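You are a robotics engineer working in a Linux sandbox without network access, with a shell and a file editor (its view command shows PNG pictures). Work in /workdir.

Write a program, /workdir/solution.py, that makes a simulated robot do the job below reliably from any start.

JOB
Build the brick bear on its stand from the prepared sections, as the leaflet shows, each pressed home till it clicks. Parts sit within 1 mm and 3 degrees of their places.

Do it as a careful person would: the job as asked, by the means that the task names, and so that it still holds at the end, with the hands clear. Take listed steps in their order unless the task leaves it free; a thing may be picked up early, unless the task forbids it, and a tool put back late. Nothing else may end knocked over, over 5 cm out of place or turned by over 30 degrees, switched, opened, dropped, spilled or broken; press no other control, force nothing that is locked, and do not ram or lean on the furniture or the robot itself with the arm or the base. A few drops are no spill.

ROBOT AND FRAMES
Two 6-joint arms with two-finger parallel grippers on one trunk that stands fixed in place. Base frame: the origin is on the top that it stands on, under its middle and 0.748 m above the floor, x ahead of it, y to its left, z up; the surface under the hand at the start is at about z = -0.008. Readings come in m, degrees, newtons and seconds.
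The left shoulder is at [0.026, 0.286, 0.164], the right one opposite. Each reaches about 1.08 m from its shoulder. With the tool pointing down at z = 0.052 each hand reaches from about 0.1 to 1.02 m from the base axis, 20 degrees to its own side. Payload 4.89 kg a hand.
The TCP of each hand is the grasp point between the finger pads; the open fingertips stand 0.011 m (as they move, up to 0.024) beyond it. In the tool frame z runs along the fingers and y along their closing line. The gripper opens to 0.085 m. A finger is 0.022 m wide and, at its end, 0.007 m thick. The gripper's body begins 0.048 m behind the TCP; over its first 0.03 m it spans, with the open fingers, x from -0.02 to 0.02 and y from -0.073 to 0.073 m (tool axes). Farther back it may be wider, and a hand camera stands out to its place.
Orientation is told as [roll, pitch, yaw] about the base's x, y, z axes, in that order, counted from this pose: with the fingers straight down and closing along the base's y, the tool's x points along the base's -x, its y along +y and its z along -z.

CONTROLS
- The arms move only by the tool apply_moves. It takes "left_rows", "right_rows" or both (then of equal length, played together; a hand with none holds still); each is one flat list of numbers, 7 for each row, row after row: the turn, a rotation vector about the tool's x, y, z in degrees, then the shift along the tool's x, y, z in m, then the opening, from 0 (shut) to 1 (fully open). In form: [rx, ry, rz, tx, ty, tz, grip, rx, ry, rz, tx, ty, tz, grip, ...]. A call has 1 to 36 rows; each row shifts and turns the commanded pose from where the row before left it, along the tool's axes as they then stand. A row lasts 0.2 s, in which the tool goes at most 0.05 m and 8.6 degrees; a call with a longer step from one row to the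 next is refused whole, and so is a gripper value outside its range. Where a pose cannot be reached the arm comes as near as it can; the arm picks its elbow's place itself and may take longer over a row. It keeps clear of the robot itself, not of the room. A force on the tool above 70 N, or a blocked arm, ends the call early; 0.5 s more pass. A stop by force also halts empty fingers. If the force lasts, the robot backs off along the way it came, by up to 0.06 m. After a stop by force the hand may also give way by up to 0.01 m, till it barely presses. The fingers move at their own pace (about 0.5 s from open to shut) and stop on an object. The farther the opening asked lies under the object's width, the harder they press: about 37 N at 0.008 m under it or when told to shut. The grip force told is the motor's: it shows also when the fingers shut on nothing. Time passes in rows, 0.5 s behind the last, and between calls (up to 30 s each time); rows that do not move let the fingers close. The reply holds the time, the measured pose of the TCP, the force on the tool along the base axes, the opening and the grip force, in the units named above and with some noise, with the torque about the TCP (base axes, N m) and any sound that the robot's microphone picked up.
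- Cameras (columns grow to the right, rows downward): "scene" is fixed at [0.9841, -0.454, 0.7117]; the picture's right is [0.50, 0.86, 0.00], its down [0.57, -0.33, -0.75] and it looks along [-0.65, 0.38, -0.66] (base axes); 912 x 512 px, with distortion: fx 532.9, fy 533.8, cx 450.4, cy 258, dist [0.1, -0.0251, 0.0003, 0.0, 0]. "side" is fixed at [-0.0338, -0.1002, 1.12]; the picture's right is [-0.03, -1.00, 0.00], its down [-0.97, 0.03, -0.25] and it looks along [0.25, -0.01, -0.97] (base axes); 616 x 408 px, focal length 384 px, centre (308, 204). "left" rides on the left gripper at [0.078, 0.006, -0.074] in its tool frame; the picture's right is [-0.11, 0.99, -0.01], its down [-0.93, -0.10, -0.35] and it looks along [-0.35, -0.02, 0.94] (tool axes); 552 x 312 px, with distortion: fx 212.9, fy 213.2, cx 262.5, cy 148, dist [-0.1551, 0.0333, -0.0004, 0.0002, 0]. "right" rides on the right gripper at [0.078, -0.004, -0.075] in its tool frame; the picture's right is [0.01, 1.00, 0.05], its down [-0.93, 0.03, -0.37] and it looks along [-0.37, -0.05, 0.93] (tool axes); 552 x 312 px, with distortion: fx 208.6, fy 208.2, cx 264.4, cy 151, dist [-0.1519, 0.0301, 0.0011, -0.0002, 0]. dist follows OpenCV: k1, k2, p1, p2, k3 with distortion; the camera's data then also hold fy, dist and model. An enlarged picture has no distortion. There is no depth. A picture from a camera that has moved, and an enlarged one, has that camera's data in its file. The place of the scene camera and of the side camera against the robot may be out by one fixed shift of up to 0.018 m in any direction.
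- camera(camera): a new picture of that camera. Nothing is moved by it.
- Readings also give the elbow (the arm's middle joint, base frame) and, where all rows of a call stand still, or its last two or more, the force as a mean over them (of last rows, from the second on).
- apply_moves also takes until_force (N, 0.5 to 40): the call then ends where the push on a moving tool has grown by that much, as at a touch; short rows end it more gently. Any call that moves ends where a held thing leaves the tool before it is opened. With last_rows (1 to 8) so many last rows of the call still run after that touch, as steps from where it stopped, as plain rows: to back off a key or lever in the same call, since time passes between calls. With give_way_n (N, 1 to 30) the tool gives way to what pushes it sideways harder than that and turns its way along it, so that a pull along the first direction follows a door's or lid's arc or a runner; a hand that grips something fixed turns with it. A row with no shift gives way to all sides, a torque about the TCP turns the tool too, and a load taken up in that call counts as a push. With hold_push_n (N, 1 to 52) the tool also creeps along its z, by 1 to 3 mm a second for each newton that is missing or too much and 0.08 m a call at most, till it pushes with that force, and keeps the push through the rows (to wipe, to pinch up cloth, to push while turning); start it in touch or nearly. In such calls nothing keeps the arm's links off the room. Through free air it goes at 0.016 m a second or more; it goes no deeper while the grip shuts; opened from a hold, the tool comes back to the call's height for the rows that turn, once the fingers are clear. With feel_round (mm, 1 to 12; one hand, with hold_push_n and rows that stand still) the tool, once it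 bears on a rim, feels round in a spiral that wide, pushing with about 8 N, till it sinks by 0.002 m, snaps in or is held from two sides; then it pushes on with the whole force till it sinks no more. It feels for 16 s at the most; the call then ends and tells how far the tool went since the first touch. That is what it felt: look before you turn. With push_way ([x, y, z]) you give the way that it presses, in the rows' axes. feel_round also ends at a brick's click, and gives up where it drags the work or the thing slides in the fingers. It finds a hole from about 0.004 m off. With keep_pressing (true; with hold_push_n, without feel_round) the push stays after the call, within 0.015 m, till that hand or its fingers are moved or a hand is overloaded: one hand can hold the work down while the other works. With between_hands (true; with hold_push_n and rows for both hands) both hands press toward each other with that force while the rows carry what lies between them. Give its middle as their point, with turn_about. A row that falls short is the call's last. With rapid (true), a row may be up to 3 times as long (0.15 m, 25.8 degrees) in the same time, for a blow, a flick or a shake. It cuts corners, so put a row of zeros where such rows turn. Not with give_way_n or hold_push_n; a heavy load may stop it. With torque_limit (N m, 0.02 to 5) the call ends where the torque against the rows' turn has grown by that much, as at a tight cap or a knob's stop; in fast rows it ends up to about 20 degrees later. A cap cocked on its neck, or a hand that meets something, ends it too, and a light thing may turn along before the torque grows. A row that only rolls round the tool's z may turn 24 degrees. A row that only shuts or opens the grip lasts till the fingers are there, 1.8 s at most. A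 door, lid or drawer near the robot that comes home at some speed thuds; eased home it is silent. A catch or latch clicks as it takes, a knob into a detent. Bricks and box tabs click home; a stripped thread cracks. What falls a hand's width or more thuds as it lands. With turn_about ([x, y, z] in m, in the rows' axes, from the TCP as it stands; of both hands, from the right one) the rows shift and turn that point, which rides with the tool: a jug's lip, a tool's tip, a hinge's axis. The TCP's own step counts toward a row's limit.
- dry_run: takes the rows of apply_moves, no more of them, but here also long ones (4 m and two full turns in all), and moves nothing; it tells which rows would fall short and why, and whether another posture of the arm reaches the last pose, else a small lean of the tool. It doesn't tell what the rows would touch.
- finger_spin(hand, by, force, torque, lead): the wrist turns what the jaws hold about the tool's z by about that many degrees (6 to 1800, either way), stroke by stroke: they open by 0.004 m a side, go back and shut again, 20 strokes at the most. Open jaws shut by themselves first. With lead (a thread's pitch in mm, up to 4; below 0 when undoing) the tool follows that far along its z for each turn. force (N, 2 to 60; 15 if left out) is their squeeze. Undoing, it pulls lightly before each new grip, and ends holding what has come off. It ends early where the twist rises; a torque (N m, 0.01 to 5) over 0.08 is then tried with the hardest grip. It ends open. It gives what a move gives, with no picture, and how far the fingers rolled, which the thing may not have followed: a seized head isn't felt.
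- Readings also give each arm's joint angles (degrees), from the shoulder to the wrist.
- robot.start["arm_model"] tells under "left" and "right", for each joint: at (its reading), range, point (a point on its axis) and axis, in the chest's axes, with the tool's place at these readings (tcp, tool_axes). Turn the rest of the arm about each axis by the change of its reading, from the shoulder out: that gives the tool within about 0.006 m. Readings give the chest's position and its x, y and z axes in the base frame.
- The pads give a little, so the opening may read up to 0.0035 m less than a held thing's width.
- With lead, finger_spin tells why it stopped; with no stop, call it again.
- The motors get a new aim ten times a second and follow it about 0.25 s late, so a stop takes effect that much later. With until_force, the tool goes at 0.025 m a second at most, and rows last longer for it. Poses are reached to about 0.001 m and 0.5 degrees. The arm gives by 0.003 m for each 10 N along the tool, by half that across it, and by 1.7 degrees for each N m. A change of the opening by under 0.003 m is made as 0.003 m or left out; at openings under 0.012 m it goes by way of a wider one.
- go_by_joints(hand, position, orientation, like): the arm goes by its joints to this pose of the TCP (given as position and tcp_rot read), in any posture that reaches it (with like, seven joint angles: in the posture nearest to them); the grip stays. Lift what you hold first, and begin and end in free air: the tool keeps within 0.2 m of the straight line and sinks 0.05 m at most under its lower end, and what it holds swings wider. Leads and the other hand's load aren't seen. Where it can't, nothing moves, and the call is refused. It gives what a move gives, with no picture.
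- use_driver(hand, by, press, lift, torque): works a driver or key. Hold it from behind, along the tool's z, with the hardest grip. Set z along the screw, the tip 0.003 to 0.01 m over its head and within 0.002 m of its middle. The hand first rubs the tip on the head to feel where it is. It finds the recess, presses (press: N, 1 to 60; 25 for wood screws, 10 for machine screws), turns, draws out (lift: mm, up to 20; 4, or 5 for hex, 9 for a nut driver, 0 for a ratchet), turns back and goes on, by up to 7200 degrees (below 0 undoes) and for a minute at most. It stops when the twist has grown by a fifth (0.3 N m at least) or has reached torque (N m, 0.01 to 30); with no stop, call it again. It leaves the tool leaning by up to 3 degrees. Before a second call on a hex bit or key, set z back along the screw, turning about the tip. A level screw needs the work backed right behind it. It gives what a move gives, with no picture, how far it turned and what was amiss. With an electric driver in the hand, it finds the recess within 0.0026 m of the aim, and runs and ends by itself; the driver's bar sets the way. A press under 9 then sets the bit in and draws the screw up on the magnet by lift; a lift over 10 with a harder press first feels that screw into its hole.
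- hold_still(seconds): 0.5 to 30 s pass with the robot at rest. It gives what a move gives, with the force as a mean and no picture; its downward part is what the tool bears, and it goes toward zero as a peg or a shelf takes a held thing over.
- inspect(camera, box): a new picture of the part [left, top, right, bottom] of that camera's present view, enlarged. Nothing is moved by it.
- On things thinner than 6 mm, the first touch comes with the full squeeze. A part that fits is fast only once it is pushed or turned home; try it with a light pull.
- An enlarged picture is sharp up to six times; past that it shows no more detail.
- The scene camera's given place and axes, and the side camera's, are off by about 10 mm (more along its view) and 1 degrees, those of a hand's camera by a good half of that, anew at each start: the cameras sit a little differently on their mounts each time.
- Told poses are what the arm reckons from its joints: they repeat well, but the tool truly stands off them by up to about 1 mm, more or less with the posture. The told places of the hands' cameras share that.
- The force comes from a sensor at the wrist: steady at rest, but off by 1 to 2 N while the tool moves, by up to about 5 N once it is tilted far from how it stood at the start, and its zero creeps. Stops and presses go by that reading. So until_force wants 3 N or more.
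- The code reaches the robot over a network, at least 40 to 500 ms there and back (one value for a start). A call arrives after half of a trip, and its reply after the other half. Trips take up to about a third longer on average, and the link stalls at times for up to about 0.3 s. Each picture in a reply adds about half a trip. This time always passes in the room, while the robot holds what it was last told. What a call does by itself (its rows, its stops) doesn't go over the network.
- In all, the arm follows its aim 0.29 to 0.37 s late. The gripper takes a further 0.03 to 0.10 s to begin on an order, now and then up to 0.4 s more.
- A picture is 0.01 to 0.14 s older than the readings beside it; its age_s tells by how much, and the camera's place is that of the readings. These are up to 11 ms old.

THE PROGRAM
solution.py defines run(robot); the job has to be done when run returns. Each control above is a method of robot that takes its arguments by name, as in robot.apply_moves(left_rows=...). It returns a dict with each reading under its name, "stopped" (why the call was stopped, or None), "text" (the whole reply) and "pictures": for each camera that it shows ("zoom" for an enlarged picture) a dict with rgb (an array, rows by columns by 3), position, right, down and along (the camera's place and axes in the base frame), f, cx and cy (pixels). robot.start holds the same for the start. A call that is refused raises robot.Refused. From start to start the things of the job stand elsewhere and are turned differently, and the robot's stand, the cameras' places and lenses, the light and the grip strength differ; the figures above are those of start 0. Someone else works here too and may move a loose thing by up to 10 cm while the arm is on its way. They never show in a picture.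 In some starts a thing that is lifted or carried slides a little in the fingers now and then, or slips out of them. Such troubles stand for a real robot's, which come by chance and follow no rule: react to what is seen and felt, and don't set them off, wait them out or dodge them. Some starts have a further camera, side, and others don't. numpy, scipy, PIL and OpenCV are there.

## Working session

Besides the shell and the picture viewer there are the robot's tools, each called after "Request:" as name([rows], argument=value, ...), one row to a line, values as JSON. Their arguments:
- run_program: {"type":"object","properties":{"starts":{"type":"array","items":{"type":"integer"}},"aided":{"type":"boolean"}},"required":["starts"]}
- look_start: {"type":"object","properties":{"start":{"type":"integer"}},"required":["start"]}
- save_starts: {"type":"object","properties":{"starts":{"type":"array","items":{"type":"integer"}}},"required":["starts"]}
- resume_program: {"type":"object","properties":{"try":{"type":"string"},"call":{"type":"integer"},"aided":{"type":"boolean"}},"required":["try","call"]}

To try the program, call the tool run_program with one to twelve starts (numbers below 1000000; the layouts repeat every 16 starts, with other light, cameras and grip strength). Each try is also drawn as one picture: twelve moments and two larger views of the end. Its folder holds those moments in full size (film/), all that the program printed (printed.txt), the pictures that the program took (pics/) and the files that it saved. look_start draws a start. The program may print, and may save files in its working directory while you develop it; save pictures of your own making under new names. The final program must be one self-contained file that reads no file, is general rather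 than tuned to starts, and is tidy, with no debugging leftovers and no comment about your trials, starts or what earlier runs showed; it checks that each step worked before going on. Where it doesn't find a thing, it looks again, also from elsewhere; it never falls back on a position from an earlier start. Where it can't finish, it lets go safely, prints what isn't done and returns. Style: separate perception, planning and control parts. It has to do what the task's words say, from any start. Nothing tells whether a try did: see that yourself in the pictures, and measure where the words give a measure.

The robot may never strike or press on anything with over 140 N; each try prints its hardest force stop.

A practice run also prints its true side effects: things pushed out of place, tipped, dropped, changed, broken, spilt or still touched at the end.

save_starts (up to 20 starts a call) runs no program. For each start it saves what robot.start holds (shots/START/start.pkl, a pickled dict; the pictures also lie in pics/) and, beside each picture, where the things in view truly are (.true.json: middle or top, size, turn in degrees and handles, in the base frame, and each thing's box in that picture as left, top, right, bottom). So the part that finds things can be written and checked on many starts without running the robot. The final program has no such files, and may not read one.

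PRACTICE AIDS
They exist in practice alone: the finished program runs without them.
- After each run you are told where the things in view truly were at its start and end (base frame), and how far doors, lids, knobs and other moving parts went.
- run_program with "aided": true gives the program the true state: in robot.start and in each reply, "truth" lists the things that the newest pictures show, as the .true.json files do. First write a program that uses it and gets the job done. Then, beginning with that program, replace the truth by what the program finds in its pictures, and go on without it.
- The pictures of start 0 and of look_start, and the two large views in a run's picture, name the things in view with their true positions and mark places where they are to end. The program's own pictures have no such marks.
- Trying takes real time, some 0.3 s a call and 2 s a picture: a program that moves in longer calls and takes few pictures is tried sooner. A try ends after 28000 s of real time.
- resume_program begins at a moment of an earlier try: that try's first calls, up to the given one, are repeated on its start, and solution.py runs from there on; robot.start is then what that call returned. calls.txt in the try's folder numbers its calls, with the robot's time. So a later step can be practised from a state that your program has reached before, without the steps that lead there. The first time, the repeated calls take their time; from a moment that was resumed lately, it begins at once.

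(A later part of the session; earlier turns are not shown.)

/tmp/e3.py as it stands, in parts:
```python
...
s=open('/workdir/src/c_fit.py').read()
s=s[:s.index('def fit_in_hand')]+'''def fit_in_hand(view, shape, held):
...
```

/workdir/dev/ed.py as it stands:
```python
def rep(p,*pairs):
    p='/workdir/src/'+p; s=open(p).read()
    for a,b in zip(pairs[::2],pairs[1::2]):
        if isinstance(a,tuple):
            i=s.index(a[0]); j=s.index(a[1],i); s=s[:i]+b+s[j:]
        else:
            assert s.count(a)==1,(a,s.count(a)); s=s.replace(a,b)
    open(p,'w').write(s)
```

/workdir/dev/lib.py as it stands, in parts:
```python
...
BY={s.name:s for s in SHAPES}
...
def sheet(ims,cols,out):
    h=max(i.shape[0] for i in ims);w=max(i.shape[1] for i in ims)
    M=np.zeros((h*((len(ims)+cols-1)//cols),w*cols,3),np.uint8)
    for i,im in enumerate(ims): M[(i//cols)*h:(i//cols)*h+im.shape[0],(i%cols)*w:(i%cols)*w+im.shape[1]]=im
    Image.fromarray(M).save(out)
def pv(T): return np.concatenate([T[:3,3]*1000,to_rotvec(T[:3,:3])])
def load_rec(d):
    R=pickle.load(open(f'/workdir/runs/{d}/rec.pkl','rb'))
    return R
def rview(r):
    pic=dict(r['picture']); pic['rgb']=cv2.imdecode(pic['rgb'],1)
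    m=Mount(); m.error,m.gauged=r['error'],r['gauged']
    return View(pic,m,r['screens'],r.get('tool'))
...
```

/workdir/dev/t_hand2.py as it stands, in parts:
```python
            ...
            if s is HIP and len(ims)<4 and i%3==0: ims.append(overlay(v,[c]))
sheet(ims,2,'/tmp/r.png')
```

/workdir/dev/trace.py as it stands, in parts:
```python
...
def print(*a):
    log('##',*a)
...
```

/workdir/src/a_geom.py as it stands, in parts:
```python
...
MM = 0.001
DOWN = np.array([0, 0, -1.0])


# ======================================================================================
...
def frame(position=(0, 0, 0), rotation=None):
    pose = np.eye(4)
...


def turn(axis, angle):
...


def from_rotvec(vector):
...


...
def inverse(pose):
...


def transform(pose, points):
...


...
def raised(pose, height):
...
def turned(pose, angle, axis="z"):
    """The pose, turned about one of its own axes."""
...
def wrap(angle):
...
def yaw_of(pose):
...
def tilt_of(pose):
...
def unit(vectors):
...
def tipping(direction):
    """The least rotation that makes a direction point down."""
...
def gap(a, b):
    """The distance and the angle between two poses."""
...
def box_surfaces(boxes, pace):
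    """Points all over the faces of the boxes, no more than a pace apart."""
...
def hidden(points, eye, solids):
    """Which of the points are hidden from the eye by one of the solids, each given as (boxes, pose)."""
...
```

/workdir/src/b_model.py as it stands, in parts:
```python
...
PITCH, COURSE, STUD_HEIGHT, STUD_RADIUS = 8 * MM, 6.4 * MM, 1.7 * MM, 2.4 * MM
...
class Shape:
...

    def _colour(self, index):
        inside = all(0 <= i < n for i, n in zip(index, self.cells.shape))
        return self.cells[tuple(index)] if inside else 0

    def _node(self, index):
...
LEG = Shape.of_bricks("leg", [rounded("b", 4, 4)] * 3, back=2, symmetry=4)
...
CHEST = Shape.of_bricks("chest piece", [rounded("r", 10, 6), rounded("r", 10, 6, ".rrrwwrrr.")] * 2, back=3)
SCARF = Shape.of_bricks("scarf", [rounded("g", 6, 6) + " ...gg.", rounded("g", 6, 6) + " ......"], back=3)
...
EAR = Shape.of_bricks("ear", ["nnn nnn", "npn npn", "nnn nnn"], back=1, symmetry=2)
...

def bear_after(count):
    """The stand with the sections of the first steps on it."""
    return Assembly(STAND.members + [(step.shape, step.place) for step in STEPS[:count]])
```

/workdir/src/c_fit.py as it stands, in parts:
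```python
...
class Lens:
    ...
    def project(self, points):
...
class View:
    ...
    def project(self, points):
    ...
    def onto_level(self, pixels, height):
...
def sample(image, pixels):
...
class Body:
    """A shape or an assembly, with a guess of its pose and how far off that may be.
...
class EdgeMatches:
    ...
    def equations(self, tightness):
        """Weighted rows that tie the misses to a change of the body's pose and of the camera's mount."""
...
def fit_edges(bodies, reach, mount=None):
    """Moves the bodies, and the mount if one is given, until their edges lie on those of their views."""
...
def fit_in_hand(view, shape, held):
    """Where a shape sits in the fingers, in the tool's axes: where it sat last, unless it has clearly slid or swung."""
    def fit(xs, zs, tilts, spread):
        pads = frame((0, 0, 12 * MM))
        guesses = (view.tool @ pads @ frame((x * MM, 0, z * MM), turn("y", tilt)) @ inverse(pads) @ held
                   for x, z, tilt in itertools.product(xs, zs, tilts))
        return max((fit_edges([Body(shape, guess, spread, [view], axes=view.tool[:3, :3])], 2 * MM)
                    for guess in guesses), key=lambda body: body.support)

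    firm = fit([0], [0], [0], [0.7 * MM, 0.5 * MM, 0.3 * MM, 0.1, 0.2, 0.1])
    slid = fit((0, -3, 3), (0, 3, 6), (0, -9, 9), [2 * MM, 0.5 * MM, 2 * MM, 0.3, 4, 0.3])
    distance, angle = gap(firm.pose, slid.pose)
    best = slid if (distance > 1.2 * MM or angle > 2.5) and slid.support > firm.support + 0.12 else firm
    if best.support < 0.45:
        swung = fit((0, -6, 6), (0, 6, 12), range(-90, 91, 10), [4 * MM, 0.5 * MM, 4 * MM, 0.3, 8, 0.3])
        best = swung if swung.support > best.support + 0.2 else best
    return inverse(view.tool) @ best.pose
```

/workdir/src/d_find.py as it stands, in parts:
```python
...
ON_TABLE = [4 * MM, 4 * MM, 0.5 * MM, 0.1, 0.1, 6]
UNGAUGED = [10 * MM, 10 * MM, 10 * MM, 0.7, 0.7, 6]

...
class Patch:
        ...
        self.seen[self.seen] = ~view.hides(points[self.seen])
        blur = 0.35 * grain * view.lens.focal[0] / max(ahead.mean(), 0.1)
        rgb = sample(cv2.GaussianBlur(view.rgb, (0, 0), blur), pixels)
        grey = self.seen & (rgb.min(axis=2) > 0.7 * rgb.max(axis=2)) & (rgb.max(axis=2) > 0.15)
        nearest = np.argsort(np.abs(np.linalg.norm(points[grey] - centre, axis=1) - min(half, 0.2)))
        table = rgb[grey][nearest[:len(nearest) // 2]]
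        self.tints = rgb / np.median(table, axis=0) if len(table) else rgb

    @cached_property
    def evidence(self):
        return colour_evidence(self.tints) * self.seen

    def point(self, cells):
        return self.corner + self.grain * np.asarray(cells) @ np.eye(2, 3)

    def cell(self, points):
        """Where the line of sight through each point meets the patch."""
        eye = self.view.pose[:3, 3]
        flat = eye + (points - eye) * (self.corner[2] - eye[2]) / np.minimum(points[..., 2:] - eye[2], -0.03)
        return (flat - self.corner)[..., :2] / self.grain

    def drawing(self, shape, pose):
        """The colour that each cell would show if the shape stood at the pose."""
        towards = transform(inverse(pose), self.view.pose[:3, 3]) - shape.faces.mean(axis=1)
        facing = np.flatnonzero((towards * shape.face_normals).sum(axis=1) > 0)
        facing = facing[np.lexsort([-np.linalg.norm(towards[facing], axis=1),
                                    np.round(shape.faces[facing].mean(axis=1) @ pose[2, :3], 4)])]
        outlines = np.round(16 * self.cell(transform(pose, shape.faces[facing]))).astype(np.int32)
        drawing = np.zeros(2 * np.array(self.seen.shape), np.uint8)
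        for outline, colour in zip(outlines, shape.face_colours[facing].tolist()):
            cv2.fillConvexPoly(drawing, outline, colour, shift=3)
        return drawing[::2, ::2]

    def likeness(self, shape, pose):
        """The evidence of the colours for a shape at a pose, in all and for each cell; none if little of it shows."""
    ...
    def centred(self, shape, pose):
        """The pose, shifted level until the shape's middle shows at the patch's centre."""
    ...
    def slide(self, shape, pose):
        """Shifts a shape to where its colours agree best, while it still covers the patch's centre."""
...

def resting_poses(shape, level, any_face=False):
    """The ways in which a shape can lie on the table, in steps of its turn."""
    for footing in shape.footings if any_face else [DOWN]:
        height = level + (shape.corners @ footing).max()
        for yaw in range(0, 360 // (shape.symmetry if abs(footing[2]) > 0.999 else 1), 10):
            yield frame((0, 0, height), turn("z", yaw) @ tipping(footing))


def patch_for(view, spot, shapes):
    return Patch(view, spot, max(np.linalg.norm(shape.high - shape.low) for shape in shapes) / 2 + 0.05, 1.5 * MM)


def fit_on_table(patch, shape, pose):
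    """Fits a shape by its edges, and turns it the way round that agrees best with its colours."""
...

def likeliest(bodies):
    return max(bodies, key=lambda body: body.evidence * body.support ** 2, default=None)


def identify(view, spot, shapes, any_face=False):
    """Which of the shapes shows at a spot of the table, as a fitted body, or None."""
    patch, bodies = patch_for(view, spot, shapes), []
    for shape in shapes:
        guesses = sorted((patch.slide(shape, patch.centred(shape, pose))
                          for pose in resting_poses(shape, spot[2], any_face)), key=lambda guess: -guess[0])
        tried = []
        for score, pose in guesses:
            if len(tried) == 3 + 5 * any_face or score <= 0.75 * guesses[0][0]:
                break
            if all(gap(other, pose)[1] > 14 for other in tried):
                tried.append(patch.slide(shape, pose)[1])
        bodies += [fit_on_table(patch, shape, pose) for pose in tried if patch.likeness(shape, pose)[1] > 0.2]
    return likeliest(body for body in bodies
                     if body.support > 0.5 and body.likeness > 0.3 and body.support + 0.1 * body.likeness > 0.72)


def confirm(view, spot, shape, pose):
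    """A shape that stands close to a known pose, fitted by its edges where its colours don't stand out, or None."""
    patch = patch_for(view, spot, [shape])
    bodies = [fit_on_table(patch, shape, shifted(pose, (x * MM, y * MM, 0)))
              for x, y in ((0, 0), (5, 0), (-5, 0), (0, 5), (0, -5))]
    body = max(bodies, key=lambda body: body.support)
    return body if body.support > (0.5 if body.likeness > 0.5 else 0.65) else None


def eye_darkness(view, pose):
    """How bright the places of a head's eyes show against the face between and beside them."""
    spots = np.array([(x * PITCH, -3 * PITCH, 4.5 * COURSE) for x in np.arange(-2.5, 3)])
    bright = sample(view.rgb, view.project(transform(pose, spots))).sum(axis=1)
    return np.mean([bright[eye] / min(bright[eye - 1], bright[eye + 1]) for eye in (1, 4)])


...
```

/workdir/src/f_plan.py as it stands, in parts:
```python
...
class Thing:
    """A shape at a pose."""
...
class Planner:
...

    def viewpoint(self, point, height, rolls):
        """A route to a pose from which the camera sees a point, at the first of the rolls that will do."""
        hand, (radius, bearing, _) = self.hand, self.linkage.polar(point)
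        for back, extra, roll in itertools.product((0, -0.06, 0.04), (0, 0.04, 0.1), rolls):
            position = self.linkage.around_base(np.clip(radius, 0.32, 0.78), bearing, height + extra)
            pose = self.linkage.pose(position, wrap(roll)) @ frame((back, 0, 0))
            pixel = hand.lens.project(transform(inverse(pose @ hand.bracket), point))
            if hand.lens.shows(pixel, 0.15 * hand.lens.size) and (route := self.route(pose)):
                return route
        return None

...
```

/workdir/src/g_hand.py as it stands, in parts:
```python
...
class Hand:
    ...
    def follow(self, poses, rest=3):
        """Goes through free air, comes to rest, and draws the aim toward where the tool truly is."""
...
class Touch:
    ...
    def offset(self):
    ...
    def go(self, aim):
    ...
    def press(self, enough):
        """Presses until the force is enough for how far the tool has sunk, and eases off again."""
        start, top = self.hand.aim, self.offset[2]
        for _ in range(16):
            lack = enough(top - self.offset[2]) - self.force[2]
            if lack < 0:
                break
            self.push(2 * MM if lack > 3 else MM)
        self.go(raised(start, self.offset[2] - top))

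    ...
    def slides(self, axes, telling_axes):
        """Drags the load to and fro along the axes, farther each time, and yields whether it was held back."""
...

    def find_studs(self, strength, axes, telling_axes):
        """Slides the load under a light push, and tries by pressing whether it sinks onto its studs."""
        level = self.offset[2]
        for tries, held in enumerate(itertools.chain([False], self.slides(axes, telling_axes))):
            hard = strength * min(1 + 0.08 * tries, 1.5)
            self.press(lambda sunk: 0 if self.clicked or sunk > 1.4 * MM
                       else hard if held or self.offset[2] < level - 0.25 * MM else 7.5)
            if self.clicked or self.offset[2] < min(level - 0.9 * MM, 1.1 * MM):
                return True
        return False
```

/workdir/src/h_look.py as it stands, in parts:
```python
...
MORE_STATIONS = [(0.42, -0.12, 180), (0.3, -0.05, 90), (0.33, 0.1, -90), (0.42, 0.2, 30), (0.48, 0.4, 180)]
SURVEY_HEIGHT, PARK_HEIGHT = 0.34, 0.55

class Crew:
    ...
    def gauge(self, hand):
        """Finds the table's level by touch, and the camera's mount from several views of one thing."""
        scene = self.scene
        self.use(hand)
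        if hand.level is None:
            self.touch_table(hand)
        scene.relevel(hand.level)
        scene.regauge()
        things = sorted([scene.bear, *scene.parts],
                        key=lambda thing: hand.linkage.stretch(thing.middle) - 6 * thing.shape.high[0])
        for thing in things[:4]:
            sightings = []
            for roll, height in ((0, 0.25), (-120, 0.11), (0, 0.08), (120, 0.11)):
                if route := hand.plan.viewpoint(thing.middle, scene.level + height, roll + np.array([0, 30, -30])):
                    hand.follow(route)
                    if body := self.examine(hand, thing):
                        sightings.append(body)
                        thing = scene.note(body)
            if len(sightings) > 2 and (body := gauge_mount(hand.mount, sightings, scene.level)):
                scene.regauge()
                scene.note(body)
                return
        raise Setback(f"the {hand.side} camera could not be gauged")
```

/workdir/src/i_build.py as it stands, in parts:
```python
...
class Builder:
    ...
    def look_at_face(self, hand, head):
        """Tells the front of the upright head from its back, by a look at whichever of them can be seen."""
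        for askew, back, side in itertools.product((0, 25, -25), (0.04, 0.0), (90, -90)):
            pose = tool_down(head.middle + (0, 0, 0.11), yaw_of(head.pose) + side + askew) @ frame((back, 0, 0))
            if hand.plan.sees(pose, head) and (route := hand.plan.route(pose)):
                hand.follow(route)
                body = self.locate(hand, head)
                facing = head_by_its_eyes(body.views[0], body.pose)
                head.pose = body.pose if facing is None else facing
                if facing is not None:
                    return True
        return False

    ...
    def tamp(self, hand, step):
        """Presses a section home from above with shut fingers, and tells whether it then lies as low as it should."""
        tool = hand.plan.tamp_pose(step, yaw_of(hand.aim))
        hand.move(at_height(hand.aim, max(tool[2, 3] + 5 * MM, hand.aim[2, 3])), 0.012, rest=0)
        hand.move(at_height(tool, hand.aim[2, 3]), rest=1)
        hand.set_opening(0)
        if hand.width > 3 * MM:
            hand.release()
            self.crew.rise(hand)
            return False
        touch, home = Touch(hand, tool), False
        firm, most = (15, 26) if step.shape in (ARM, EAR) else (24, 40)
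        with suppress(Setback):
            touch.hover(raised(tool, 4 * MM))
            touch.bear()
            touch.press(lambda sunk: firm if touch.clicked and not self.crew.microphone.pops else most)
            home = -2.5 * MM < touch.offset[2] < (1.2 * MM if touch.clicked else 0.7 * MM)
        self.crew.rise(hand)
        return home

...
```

```bash
cd /workdir && cat > dev/t_yaw.py <<'EOF'
exec(open('/workdir/dev/lib.py').read())
for d in sys.argv[1:]:
    d=os.path.basename(d); S={}
    for i,r in enumerate(load_rec(d)):
        if r['kind']!='hand': continue
        v=rview(r); s=BY[r['shape']]
        b=fit_edges([Body(s,v.tool@r['result'],[0.7*MM,0.7*MM,.3*MM,.1,.2,1],[v],axes=v.tool[:3,:3])],2*MM)
        h=inverse(v.tool)@b.pose
        if abs(h[2,2])>.999 and b.support>.4: S.setdefault(tuple(np.round(pv(r['error'])[3:],1)),{}).setdefault(s.name[:3],[]).append((yaw_of(h)+45)%90-45)
    for k,v in S.items(): print(d[-7:],' '.join('%s %.2f'%(n,np.mean(x)) for n,x in v.items()))
EOF
python3 dev/t_yaw.py runs/029_* runs/031_start1
```

```text
start17 ear 0.01 boo -0.32 leg -0.11 hip 0.02 che 0.05 sca -0.15 arm -0.13 hea -0.12 hat -0.09
start18 leg -0.19
start18 boo 0.17 leg -0.05 hip 0.07 che 0.25 sca 0.38 arm 0.12 hea 0.05 ear 0.01 hat 0.26
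start21 boo 0.25 leg 0.26
start21 leg 0.25 hip 0.29 che 0.11 sca 0.17 arm 0.07 hea 0.12 ear -0.01 hat 0.25
start24 hat 0.72 ear 0.27
start24 boo -0.02 leg -0.18 hip -0.08 che -0.25 sca -0.12 arm -0.11 hea -0.15 ear -0.02 hat -0.33
start26 boo -0.11 leg -0.11 hip -0.13 che 0.09 sca -0.14 arm -0.01 hea -0.11 ear -0.00 hat 0.06
start28 boo 0.52 hat 0.43
start28 boo -0.08 leg 0.07 hip 0.09 che 0.08 sca 0.21 arm 0.08 hea 0.28 ear 0.01
start29 leg -0.30
start29 boo -0.04 leg 0.11 hip 0.15 che -0.01 sca 0.17 arm -0.02 hea 0.14 ear 0.02 hat 0.09
_start3 boo -0.22 leg -0.30 hip -0.38 che -0.71 sca -0.22 arm -0.11 hea -0.27 ear -0.05 hat -0.30
start30 boo 0.03 leg -0.06
start30 hip -0.07 che -0.02 sca -0.07 arm 0.01 hea 0.03 ear -0.02 hat 0.04
start31 arm -0.13
start31 boo -0.14 leg -0.06 hip -0.17 che 0.07 sca -0.20 arm -0.01 hea -0.29 ear -0.04 hat -0.19
start71 boo -0.20 leg -0.25 hip -0.26 che -0.27 sca -0.25 arm -0.11 hea -0.24 ear -0.04 hat 0.02
_start1 boo -0.06
_start1 boo 0.17 leg 0.35 hip 0.69
```

```bash
cd /workdir; cat > /tmp/e5.py <<'EOF'
exec(open('/workdir/dev/ed.py').read())
rep('c_fit.py','[0.7 * MM, 0.5 * MM, 0.3 * MM, 0.1, 0.2, 0.1]','[0.7 * MM, 0.5 * MM, 0.3 * MM, 0.1, 0.2, 1]')
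rep('f_plan.py','def viewpoint(self, point, height, rolls):','def viewpoint(self, point, height, rolls, aside=0.0):','wrap(roll)) @ frame((back, 0, 0))','wrap(roll)) @ frame((back, aside, 0))')
rep('h_look.py',('            for roll, height in ((0, 0.25)','                    hand.follow(route)'),
'''            for roll, height, aside in GAUGE_VIEWS:
                rolls = roll + np.array([0, 30, -30])
                if route := hand.plan.viewpoint(thing.middle, scene.level + height, rolls, aside):
''','if len(sightings) > 2 and','if len(sightings) > 3 and',
'SURVEY_HEIGHT, PARK','''# The views that gauge a hand's camera: the wrist's roll, the height, and how far the hand stands to one side.
GAUGE_VIEWS = [(0, 0.22, 0.11), (0, 0.2, -0.11), (-120, 0.11, 0), (0, 0.08, 0), (120, 0.11, 0)]
SURVEY_HEIGHT, PARK''')
s=open('/workdir/src/g_hand.py').read()
s=s[:s.index('    def find_studs')]+'''    def find_studs(self, strength, axes, telling_axes):
        """Slides the load under a light push, and tries by pressing whether it sinks onto its studs.

        A load that is held back and yet stays up may have caught only some of them, so it is twisted a little.
        """
        level, twists = self.offset[2], itertools.cycle(np.diff([0, 0, 0.6, -0.6, 0, 1.2, -1.2, 0]))
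        for tries, held in enumerate(itertools.chain([False], self.slides(axes, telling_axes))):
            hard, top = strength * min(1 + 0.08 * tries, 1.5), self.offset[2]
            self.press(lambda: 0 if self.clicked or self.offset[2] < top - 1.4 * MM
                       else hard if held or self.offset[2] < level - 0.25 * MM else 7.5)
            if self.clicked or self.offset[2] < min(level - 0.9 * MM, top - 0.6 * MM, 1.1 * MM):
                return True
            if held:
                self.go(turned(self.hand.aim, next(twists)))
        return False
'''
open('/workdir/src/g_hand.py','w').write(s)
rep('g_hand.py','"""Presses until the force is enough for how far the tool has sunk, and eases off again."""','"""Presses up to a force that is asked for anew at each step, and eases off again."""','enough(top - self.offset[2])','enough()')
rep('i_build.py','touch.press(lambda sunk: firm','touch.press(lambda: firm')
EOF
python3 /tmp/e5.py; python3 - <<'EOF'
exec(open('/workdir/dev/lib.py').read())
ims=[]
for s in (2,7,10,11,12):
    R=load_rec('031_start%d'%s); seen=set()
    print(s,len(R),[(r['shape'][:4],r['truth'].get('tilt')) for i,r in enumerate(R) if i==0 or R[i-1]['truth']['centre']!=r['truth']['centre']])
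    for i,r in enumerate(R):
        k=tuple(r['truth']['centre'])
        if r['kind']=='near' and r['truth'].get('tilt',0)>5 and k not in seen:
            seen.add(k); im=(rview(r).rgb*255).astype(np.uint8)[:,100:452]; im=cv2.resize(im,None,fx=.6,fy=.6,interpolation=cv2.INTER_AREA); cv2.putText(im,'%d:%d %d'%(s,i,r['truth']['tilt']),(2,12),0,.4,(0,255,0)); ims.append(im)
sheet(ims,7,'/tmp/r.png')
EOF
```

```text
2 42 [('head', 0), ('ches', 90), ('arm', 90), ('hat', 0), ('arm', 90), ('scar', 0), ('ear', 90)]
7 35 [('head', 4), ('ches', 90), ('ear', 90), ('scar', 23), ('arm', 90), ('hat', 141)]
10 39 [('scar', 0), ('hat', 6), ('ear', 90), ('ches', 0), ('head', 141), ('arm', 120), ('ear', 90)]
11 64 [('ear', 90), ('hip ', 0), ('boot', 141), ('leg', 90), ('hat', 0), ('leg', 0), ('scar', 180), ('head', 90), ('boot', 90), ('ches', 0), ('arm', 90)]
12 54 [('boot', 0), ('hat', 0), ('leg', 180), ('hip ', 90), ('ear', 180), ('ear', 90), ('boot', 90), ('ches', 18), ('head', 180)]
```

View /tmp/r.png

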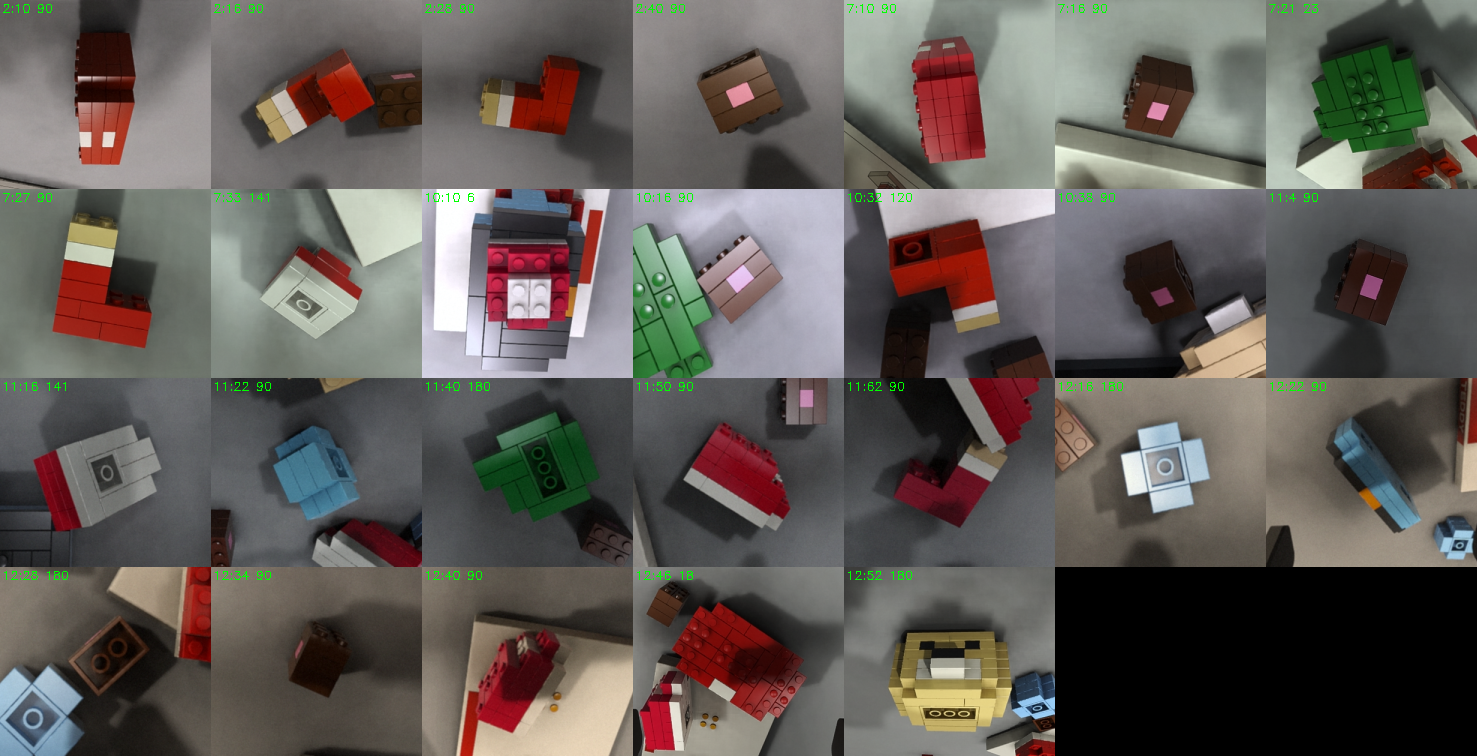

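```bash
cd /workdir && cat > /tmp/e6.py <<'EOF'
exec(open('/workdir/dev/ed.py').read())
rep('a_geom.py','DOWN = np.array([0, 0, -1.0])\n','DOWN = np.array([0, 0, -1.0])\nNEIGHBOURS = np.array([way for way in itertools.product((-1, 0, 1), repeat=3) if any(way)])\n')
rep('b_model.py',('    @cached_property\n    def footings','    def _colour'),
'''    @cached_property
    def levers(self):
        """Its corners, as seen from its centre of mass."""
        cells = np.argwhere(self.cells)
        return self.corners - np.mean([self._node(index) for index in (*cells, *cells + 1)], axis=0)

    @cached_property
    def footings(self):
        """The directions, in its own axes, that can point down while it lies at rest."""
        normals = unit(np.unique(np.round(ConvexHull(self.corners).equations[:, :3], 4), axis=0))
        return np.array([normal for normal in normals if (self.levers @ normal).max() - 1e-6
                         < (unit(normal + 0.1 * NEIGHBOURS) @ self.levers.T).max(axis=1).min()])

    def footing_from(self, down):
        """The footing that it tips onto when it is let go with the given direction pointing down."""
        return self.footings[np.argmax(self.footings @ down / (self.footings @ self.levers.T).max(axis=1))]

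''',
'\n\n\ndef bear_after','''
# The sections that look much the same upside down, with the size in studs of the socket in their underside.
SOCKETS = {LEG: (2, 2), CHEST: (4, 2), SCARF: (4, 2), EAR: (3, 2)}


def bear_after''')
rep('d_find.py',
('def resting_poses','def patch_for'),'',
('def identify','def confirm'),
'''def best_guesses(patch, shape, poses, count):
    """Of a shape's poses those, well apart, whose colours agree best with a patch once they are shifted into place."""
    scored = sorted((patch.slide(shape, patch.centred(shape, pose)) for pose in poses), key=lambda guess: -guess[0])
    guesses = []
    for score, pose in scored:
        if len(guesses) == count or score <= 0.75 * scored[0][0]:
            break
        if all(gap(other, pose)[1] > 14 for other in guesses):
            guesses.append(patch.slide(shape, pose)[1])
    return [pose for pose in guesses if patch.likeness(shape, pose)[1] > 0.2]


def identify(view, spot, shapes):
    """Which of the shapes stands upright at a spot, as a fitted body, or None."""
    patch, bodies = patch_for(view, spot, shapes), []
    for shape in shapes:
        poses = [frame(spot, turn("z", yaw)) for yaw in range(0, 360 // shape.symmetry, 10)]
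        bodies += [fit_on_table(patch, shape, pose) for pose in best_guesses(patch, shape, poses, 3)]
    return likeliest(bodies)


''',
('def likeliest','def best_guesses'),
'''def merit(body):
    return body.evidence * body.support ** 2


def likeliest(bodies):
    return max((body for body in bodies if body.support > 0.5 and body.likeness > 0.3
                and body.support + 0.1 * body.likeness > 0.72), key=merit, default=None)


''',
'''    def point(self, cells):''','''    def discount(self, things):
        """Takes away the evidence for the colours that known things account for."""
        for thing in things:
            drawing = self.drawing(thing.shape, thing.pose)
            for colour in np.unique(drawing)[1:]:
                covered = cv2.dilate(np.uint8(drawing == colour), np.ones((5, 5))) > 0
                self.evidence[:, covered & (self.evidence[colour] > 0)] = 0

    def point(self, cells):''',
'def eye_darkness','''def fit_freely(patch, shape, pose):
    body = fit_edges([Body(shape, pose, TUMBLED, [patch.view], pivot=shape.middle)], 4 * MM)
    body.evidence, body.likeness = patch.likeness(shape, body.pose)
    return body


def identify_fallen(view, spot, shape, known, guesses=()):
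    """A shape that lies or leans at a spot in any way, among the known things, as a fitted body, or None."""
    patch = patch_for(view, spot, [shape])
    patch.discount(known)
    downs = unit(np.unique(np.round(np.vstack([unit(NEIGHBOURS), shape.footings]), 1), axis=0))
    poses = [raised(frame(spot, turn("z", yaw) @ tipping(down)), (shape.corners @ down).max())
             for down in downs for yaw in range(0, 360, 15)]
    bodies = [fit_freely(patch, shape, pose) for pose in (*guesses, *best_guesses(patch, shape, poses, 40))]
    for body in sorted(bodies, key=merit)[-3:]:
        for spin in 10 * np.vstack([np.eye(3), -np.eye(3)]):
            pose = body.pose @ frame(shape.middle, from_rotvec(spin)) @ frame(-shape.middle)
            bodies.append(fit_freely(patch, shape, pose))
    return likeliest(bodies)


def socket_darkness(view, shape, pose):
    """How bright the hollows of a shape's socket show against its rim."""
    studs = np.array(SOCKETS[shape])
    hollows = (np.argwhere(np.ones(studs)) + 0.5 - studs / 2) * PITCH
    corner = np.append(studs / 2 * PITCH - 0.7 * MM, 0)
    hollows, rim = (sample(view.rgb, view.project(transform(pose, points))).sum(axis=1)
                    for points in (hollows @ np.eye(2, 3), box_surfaces([(-corner, corner)], 2 * MM)))
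    return np.median(hollows) / np.percentile(rim, 80)


def eye_darkness''',
'UNGAUGED = [','TUMBLED = [10 * MM, 10 * MM, 15 * MM, 15, 15, 15]\nUNGAUGED = [')
EOF
python3 /tmp/e6.py; cat > dev/t_fall.py <<'EOF'
exec(open('/workdir/dev/lib.py').read())
from multiprocessing import Pool
cv2.setNumThreads(1)
def known(r): return [Thing(bear_after(r['done']),r['bear'])]
def one(a):
    s,i,r=a; v=rview(r); sh=BY[r['shape']]; t=r['truth']; c=np.array(t['centre'])
    K=known(r)
    ray=v.onto_level(v.project(c),r['level']+np.arange(0,0.18,0.004)[:,None])
    spot=ray[np.argmin(hidden(ray+(0,0,MM),v.pose[:3,3],[(k.shape.boxes,k.pose) for k in K]))]
    v.screens+=[(k.shape.boxes,k.pose) for k in K]
    t0=time.time(); b=identify_fallen(v,spot+(0,0,MM),sh,K); t0=time.time()-t0
    if not b: return s,i,r['kind'],sh.name,t.get('tilt'),None,t0
    tl=tilt_of(b.pose); dt=abs(tl-t.get('tilt',0))
    if sh in SOCKETS: dt=min(dt,abs(180-tl-t.get('tilt',0)))
    return s,i,r['kind'],sh.name,t.get('tilt'),(np.linalg.norm(transform(b.pose,sh.middle)-c)*1000,dt,b.support,b.likeness),t0,b.pose
if __name__=='__main__':
    J=[]
    for s in (2,7,10,11,12):
        J+=[(s,i,r) for i,r in enumerate(load_rec('031_start%d'%s)) if r['kind'] in('far','near')]
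    out=Pool(2).map(one,J,1); pickle.dump(out,open('/tmp/fall.pkl','wb'))
    for k in('far','near'):
        o=[x for x in out if x[2]==k]; g=np.array([x[5] for x in o if x[5]])
        print(k,len(o),'found',len(g),'pct50/90',np.percentile(g,[50,90],axis=0).round(2).tolist(),'time %.1f'%np.mean([x[6] for x in o]))
        for x in o:
            if not x[5] or x[5][0]>(8 if k=='far' else 3.5) or x[5][1]>8: print('  ',*x[:2],*x[3:5],x[5] and np.round(x[5],2))
EOF
time OMP_NUM_THREADS=1 python3 dev/t_fall.py
```

```text
far 80 found 77 pct50/90 [[2.77, 1.1, 0.83, 2.76], [7.67, 3.39, 0.95, 3.26]] time 1.6
   2 3 head 0 None
   2 25 arm 90 [ 7.03 29.38  0.91  1.8 ]
   7 1 head 4 [56.51 70.05  0.58  2.38]
   7 32 hat 141 [13.88 27.09  0.76  0.52]
   10 7 hat 6 [ 24.46 150.17   0.85   0.53]
   10 13 ear 90 [9.64 2.66 0.83 2.44]
   10 31 arm 120 [11.71 31.4   0.95  1.91]
   11 7 hip piece 0 None
   11 19 leg 90 [14.8   2.88  0.71  3.35]
   12 25 ear 180 [8.69 7.54 0.93 2.21]
   12 27 ear 180 [8.58 3.48 0.8  2.53]
   12 37 boot 90 None
near 74 found 69 pct50/90 [[1.32, 0.34, 0.83, 2.74], [2.51, 1.2, 0.92, 3.3]] time 1.8
   2 4 head 0 None
   2 5 head 0 [7.75 0.16 0.71 2.84]
   2 41 ear 90 [ 1.32 10.99  0.89  1.33]
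   7 4 head 4 None
   7 5 head 4 None
   10 17 ear 90 [ 1.29 13.33  0.92  1.28]
   11 10 hip piece 0 None
   11 28 hat 0 None
   11 50 boot 90 [11.2   0.45  0.69  2.67]
   12 28 ear 180 [ 6.93 44.06  0.6   2.16]
   12 34 ear 90 [ 4.3  81.63  0.73  2.52]
   12 52 head 180 [8.   0.2  0.9  2.49]
real	2m13.272s
user	4m22.989s
sys	0m0.674s
```

```bash
cd /workdir && wc src/*.py && ls dev bak
```

```text
  135   461  4044 src/a_geom.py
  197  1270 10182 src/b_model.py
  243  1491 12445 src/c_fit.py
  263  1750 14305 src/d_find.py
  125   835  6452 src/e_arm.py
  313  1909 15871 src/f_plan.py
  252  1315 11354 src/g_hand.py
  170   811  8053 src/h_look.py
  326  1716 16378 src/i_build.py
 2024 11558 99084 total
bak:
src029

dev:
base0.py
col.pkl
drops.py
ed.py
lg.sh
lib.py
m.py
mounts.pkl
only_prep.py
r.py
show1.py
stat.py
stat2.py
state019.py
sum.sh
t_col.py
t_face.py
t_fall.py
t_fit.py
t_fit2.py
t_hand.py
t_hand2.py
t_id.py
t_prep.py
t_q.py
t_search.py
t_survey.py
t_yaw.py
trace.py
truth7.py
x1.py
x10.py
x11.py
x12.py
x2.py
x20.py
x3.py
x4.py
x5.py
x6.py
x7.py
x8.py
x9.py
x_common.py
x_fall.py
x_resume.py
x_seat.py
```

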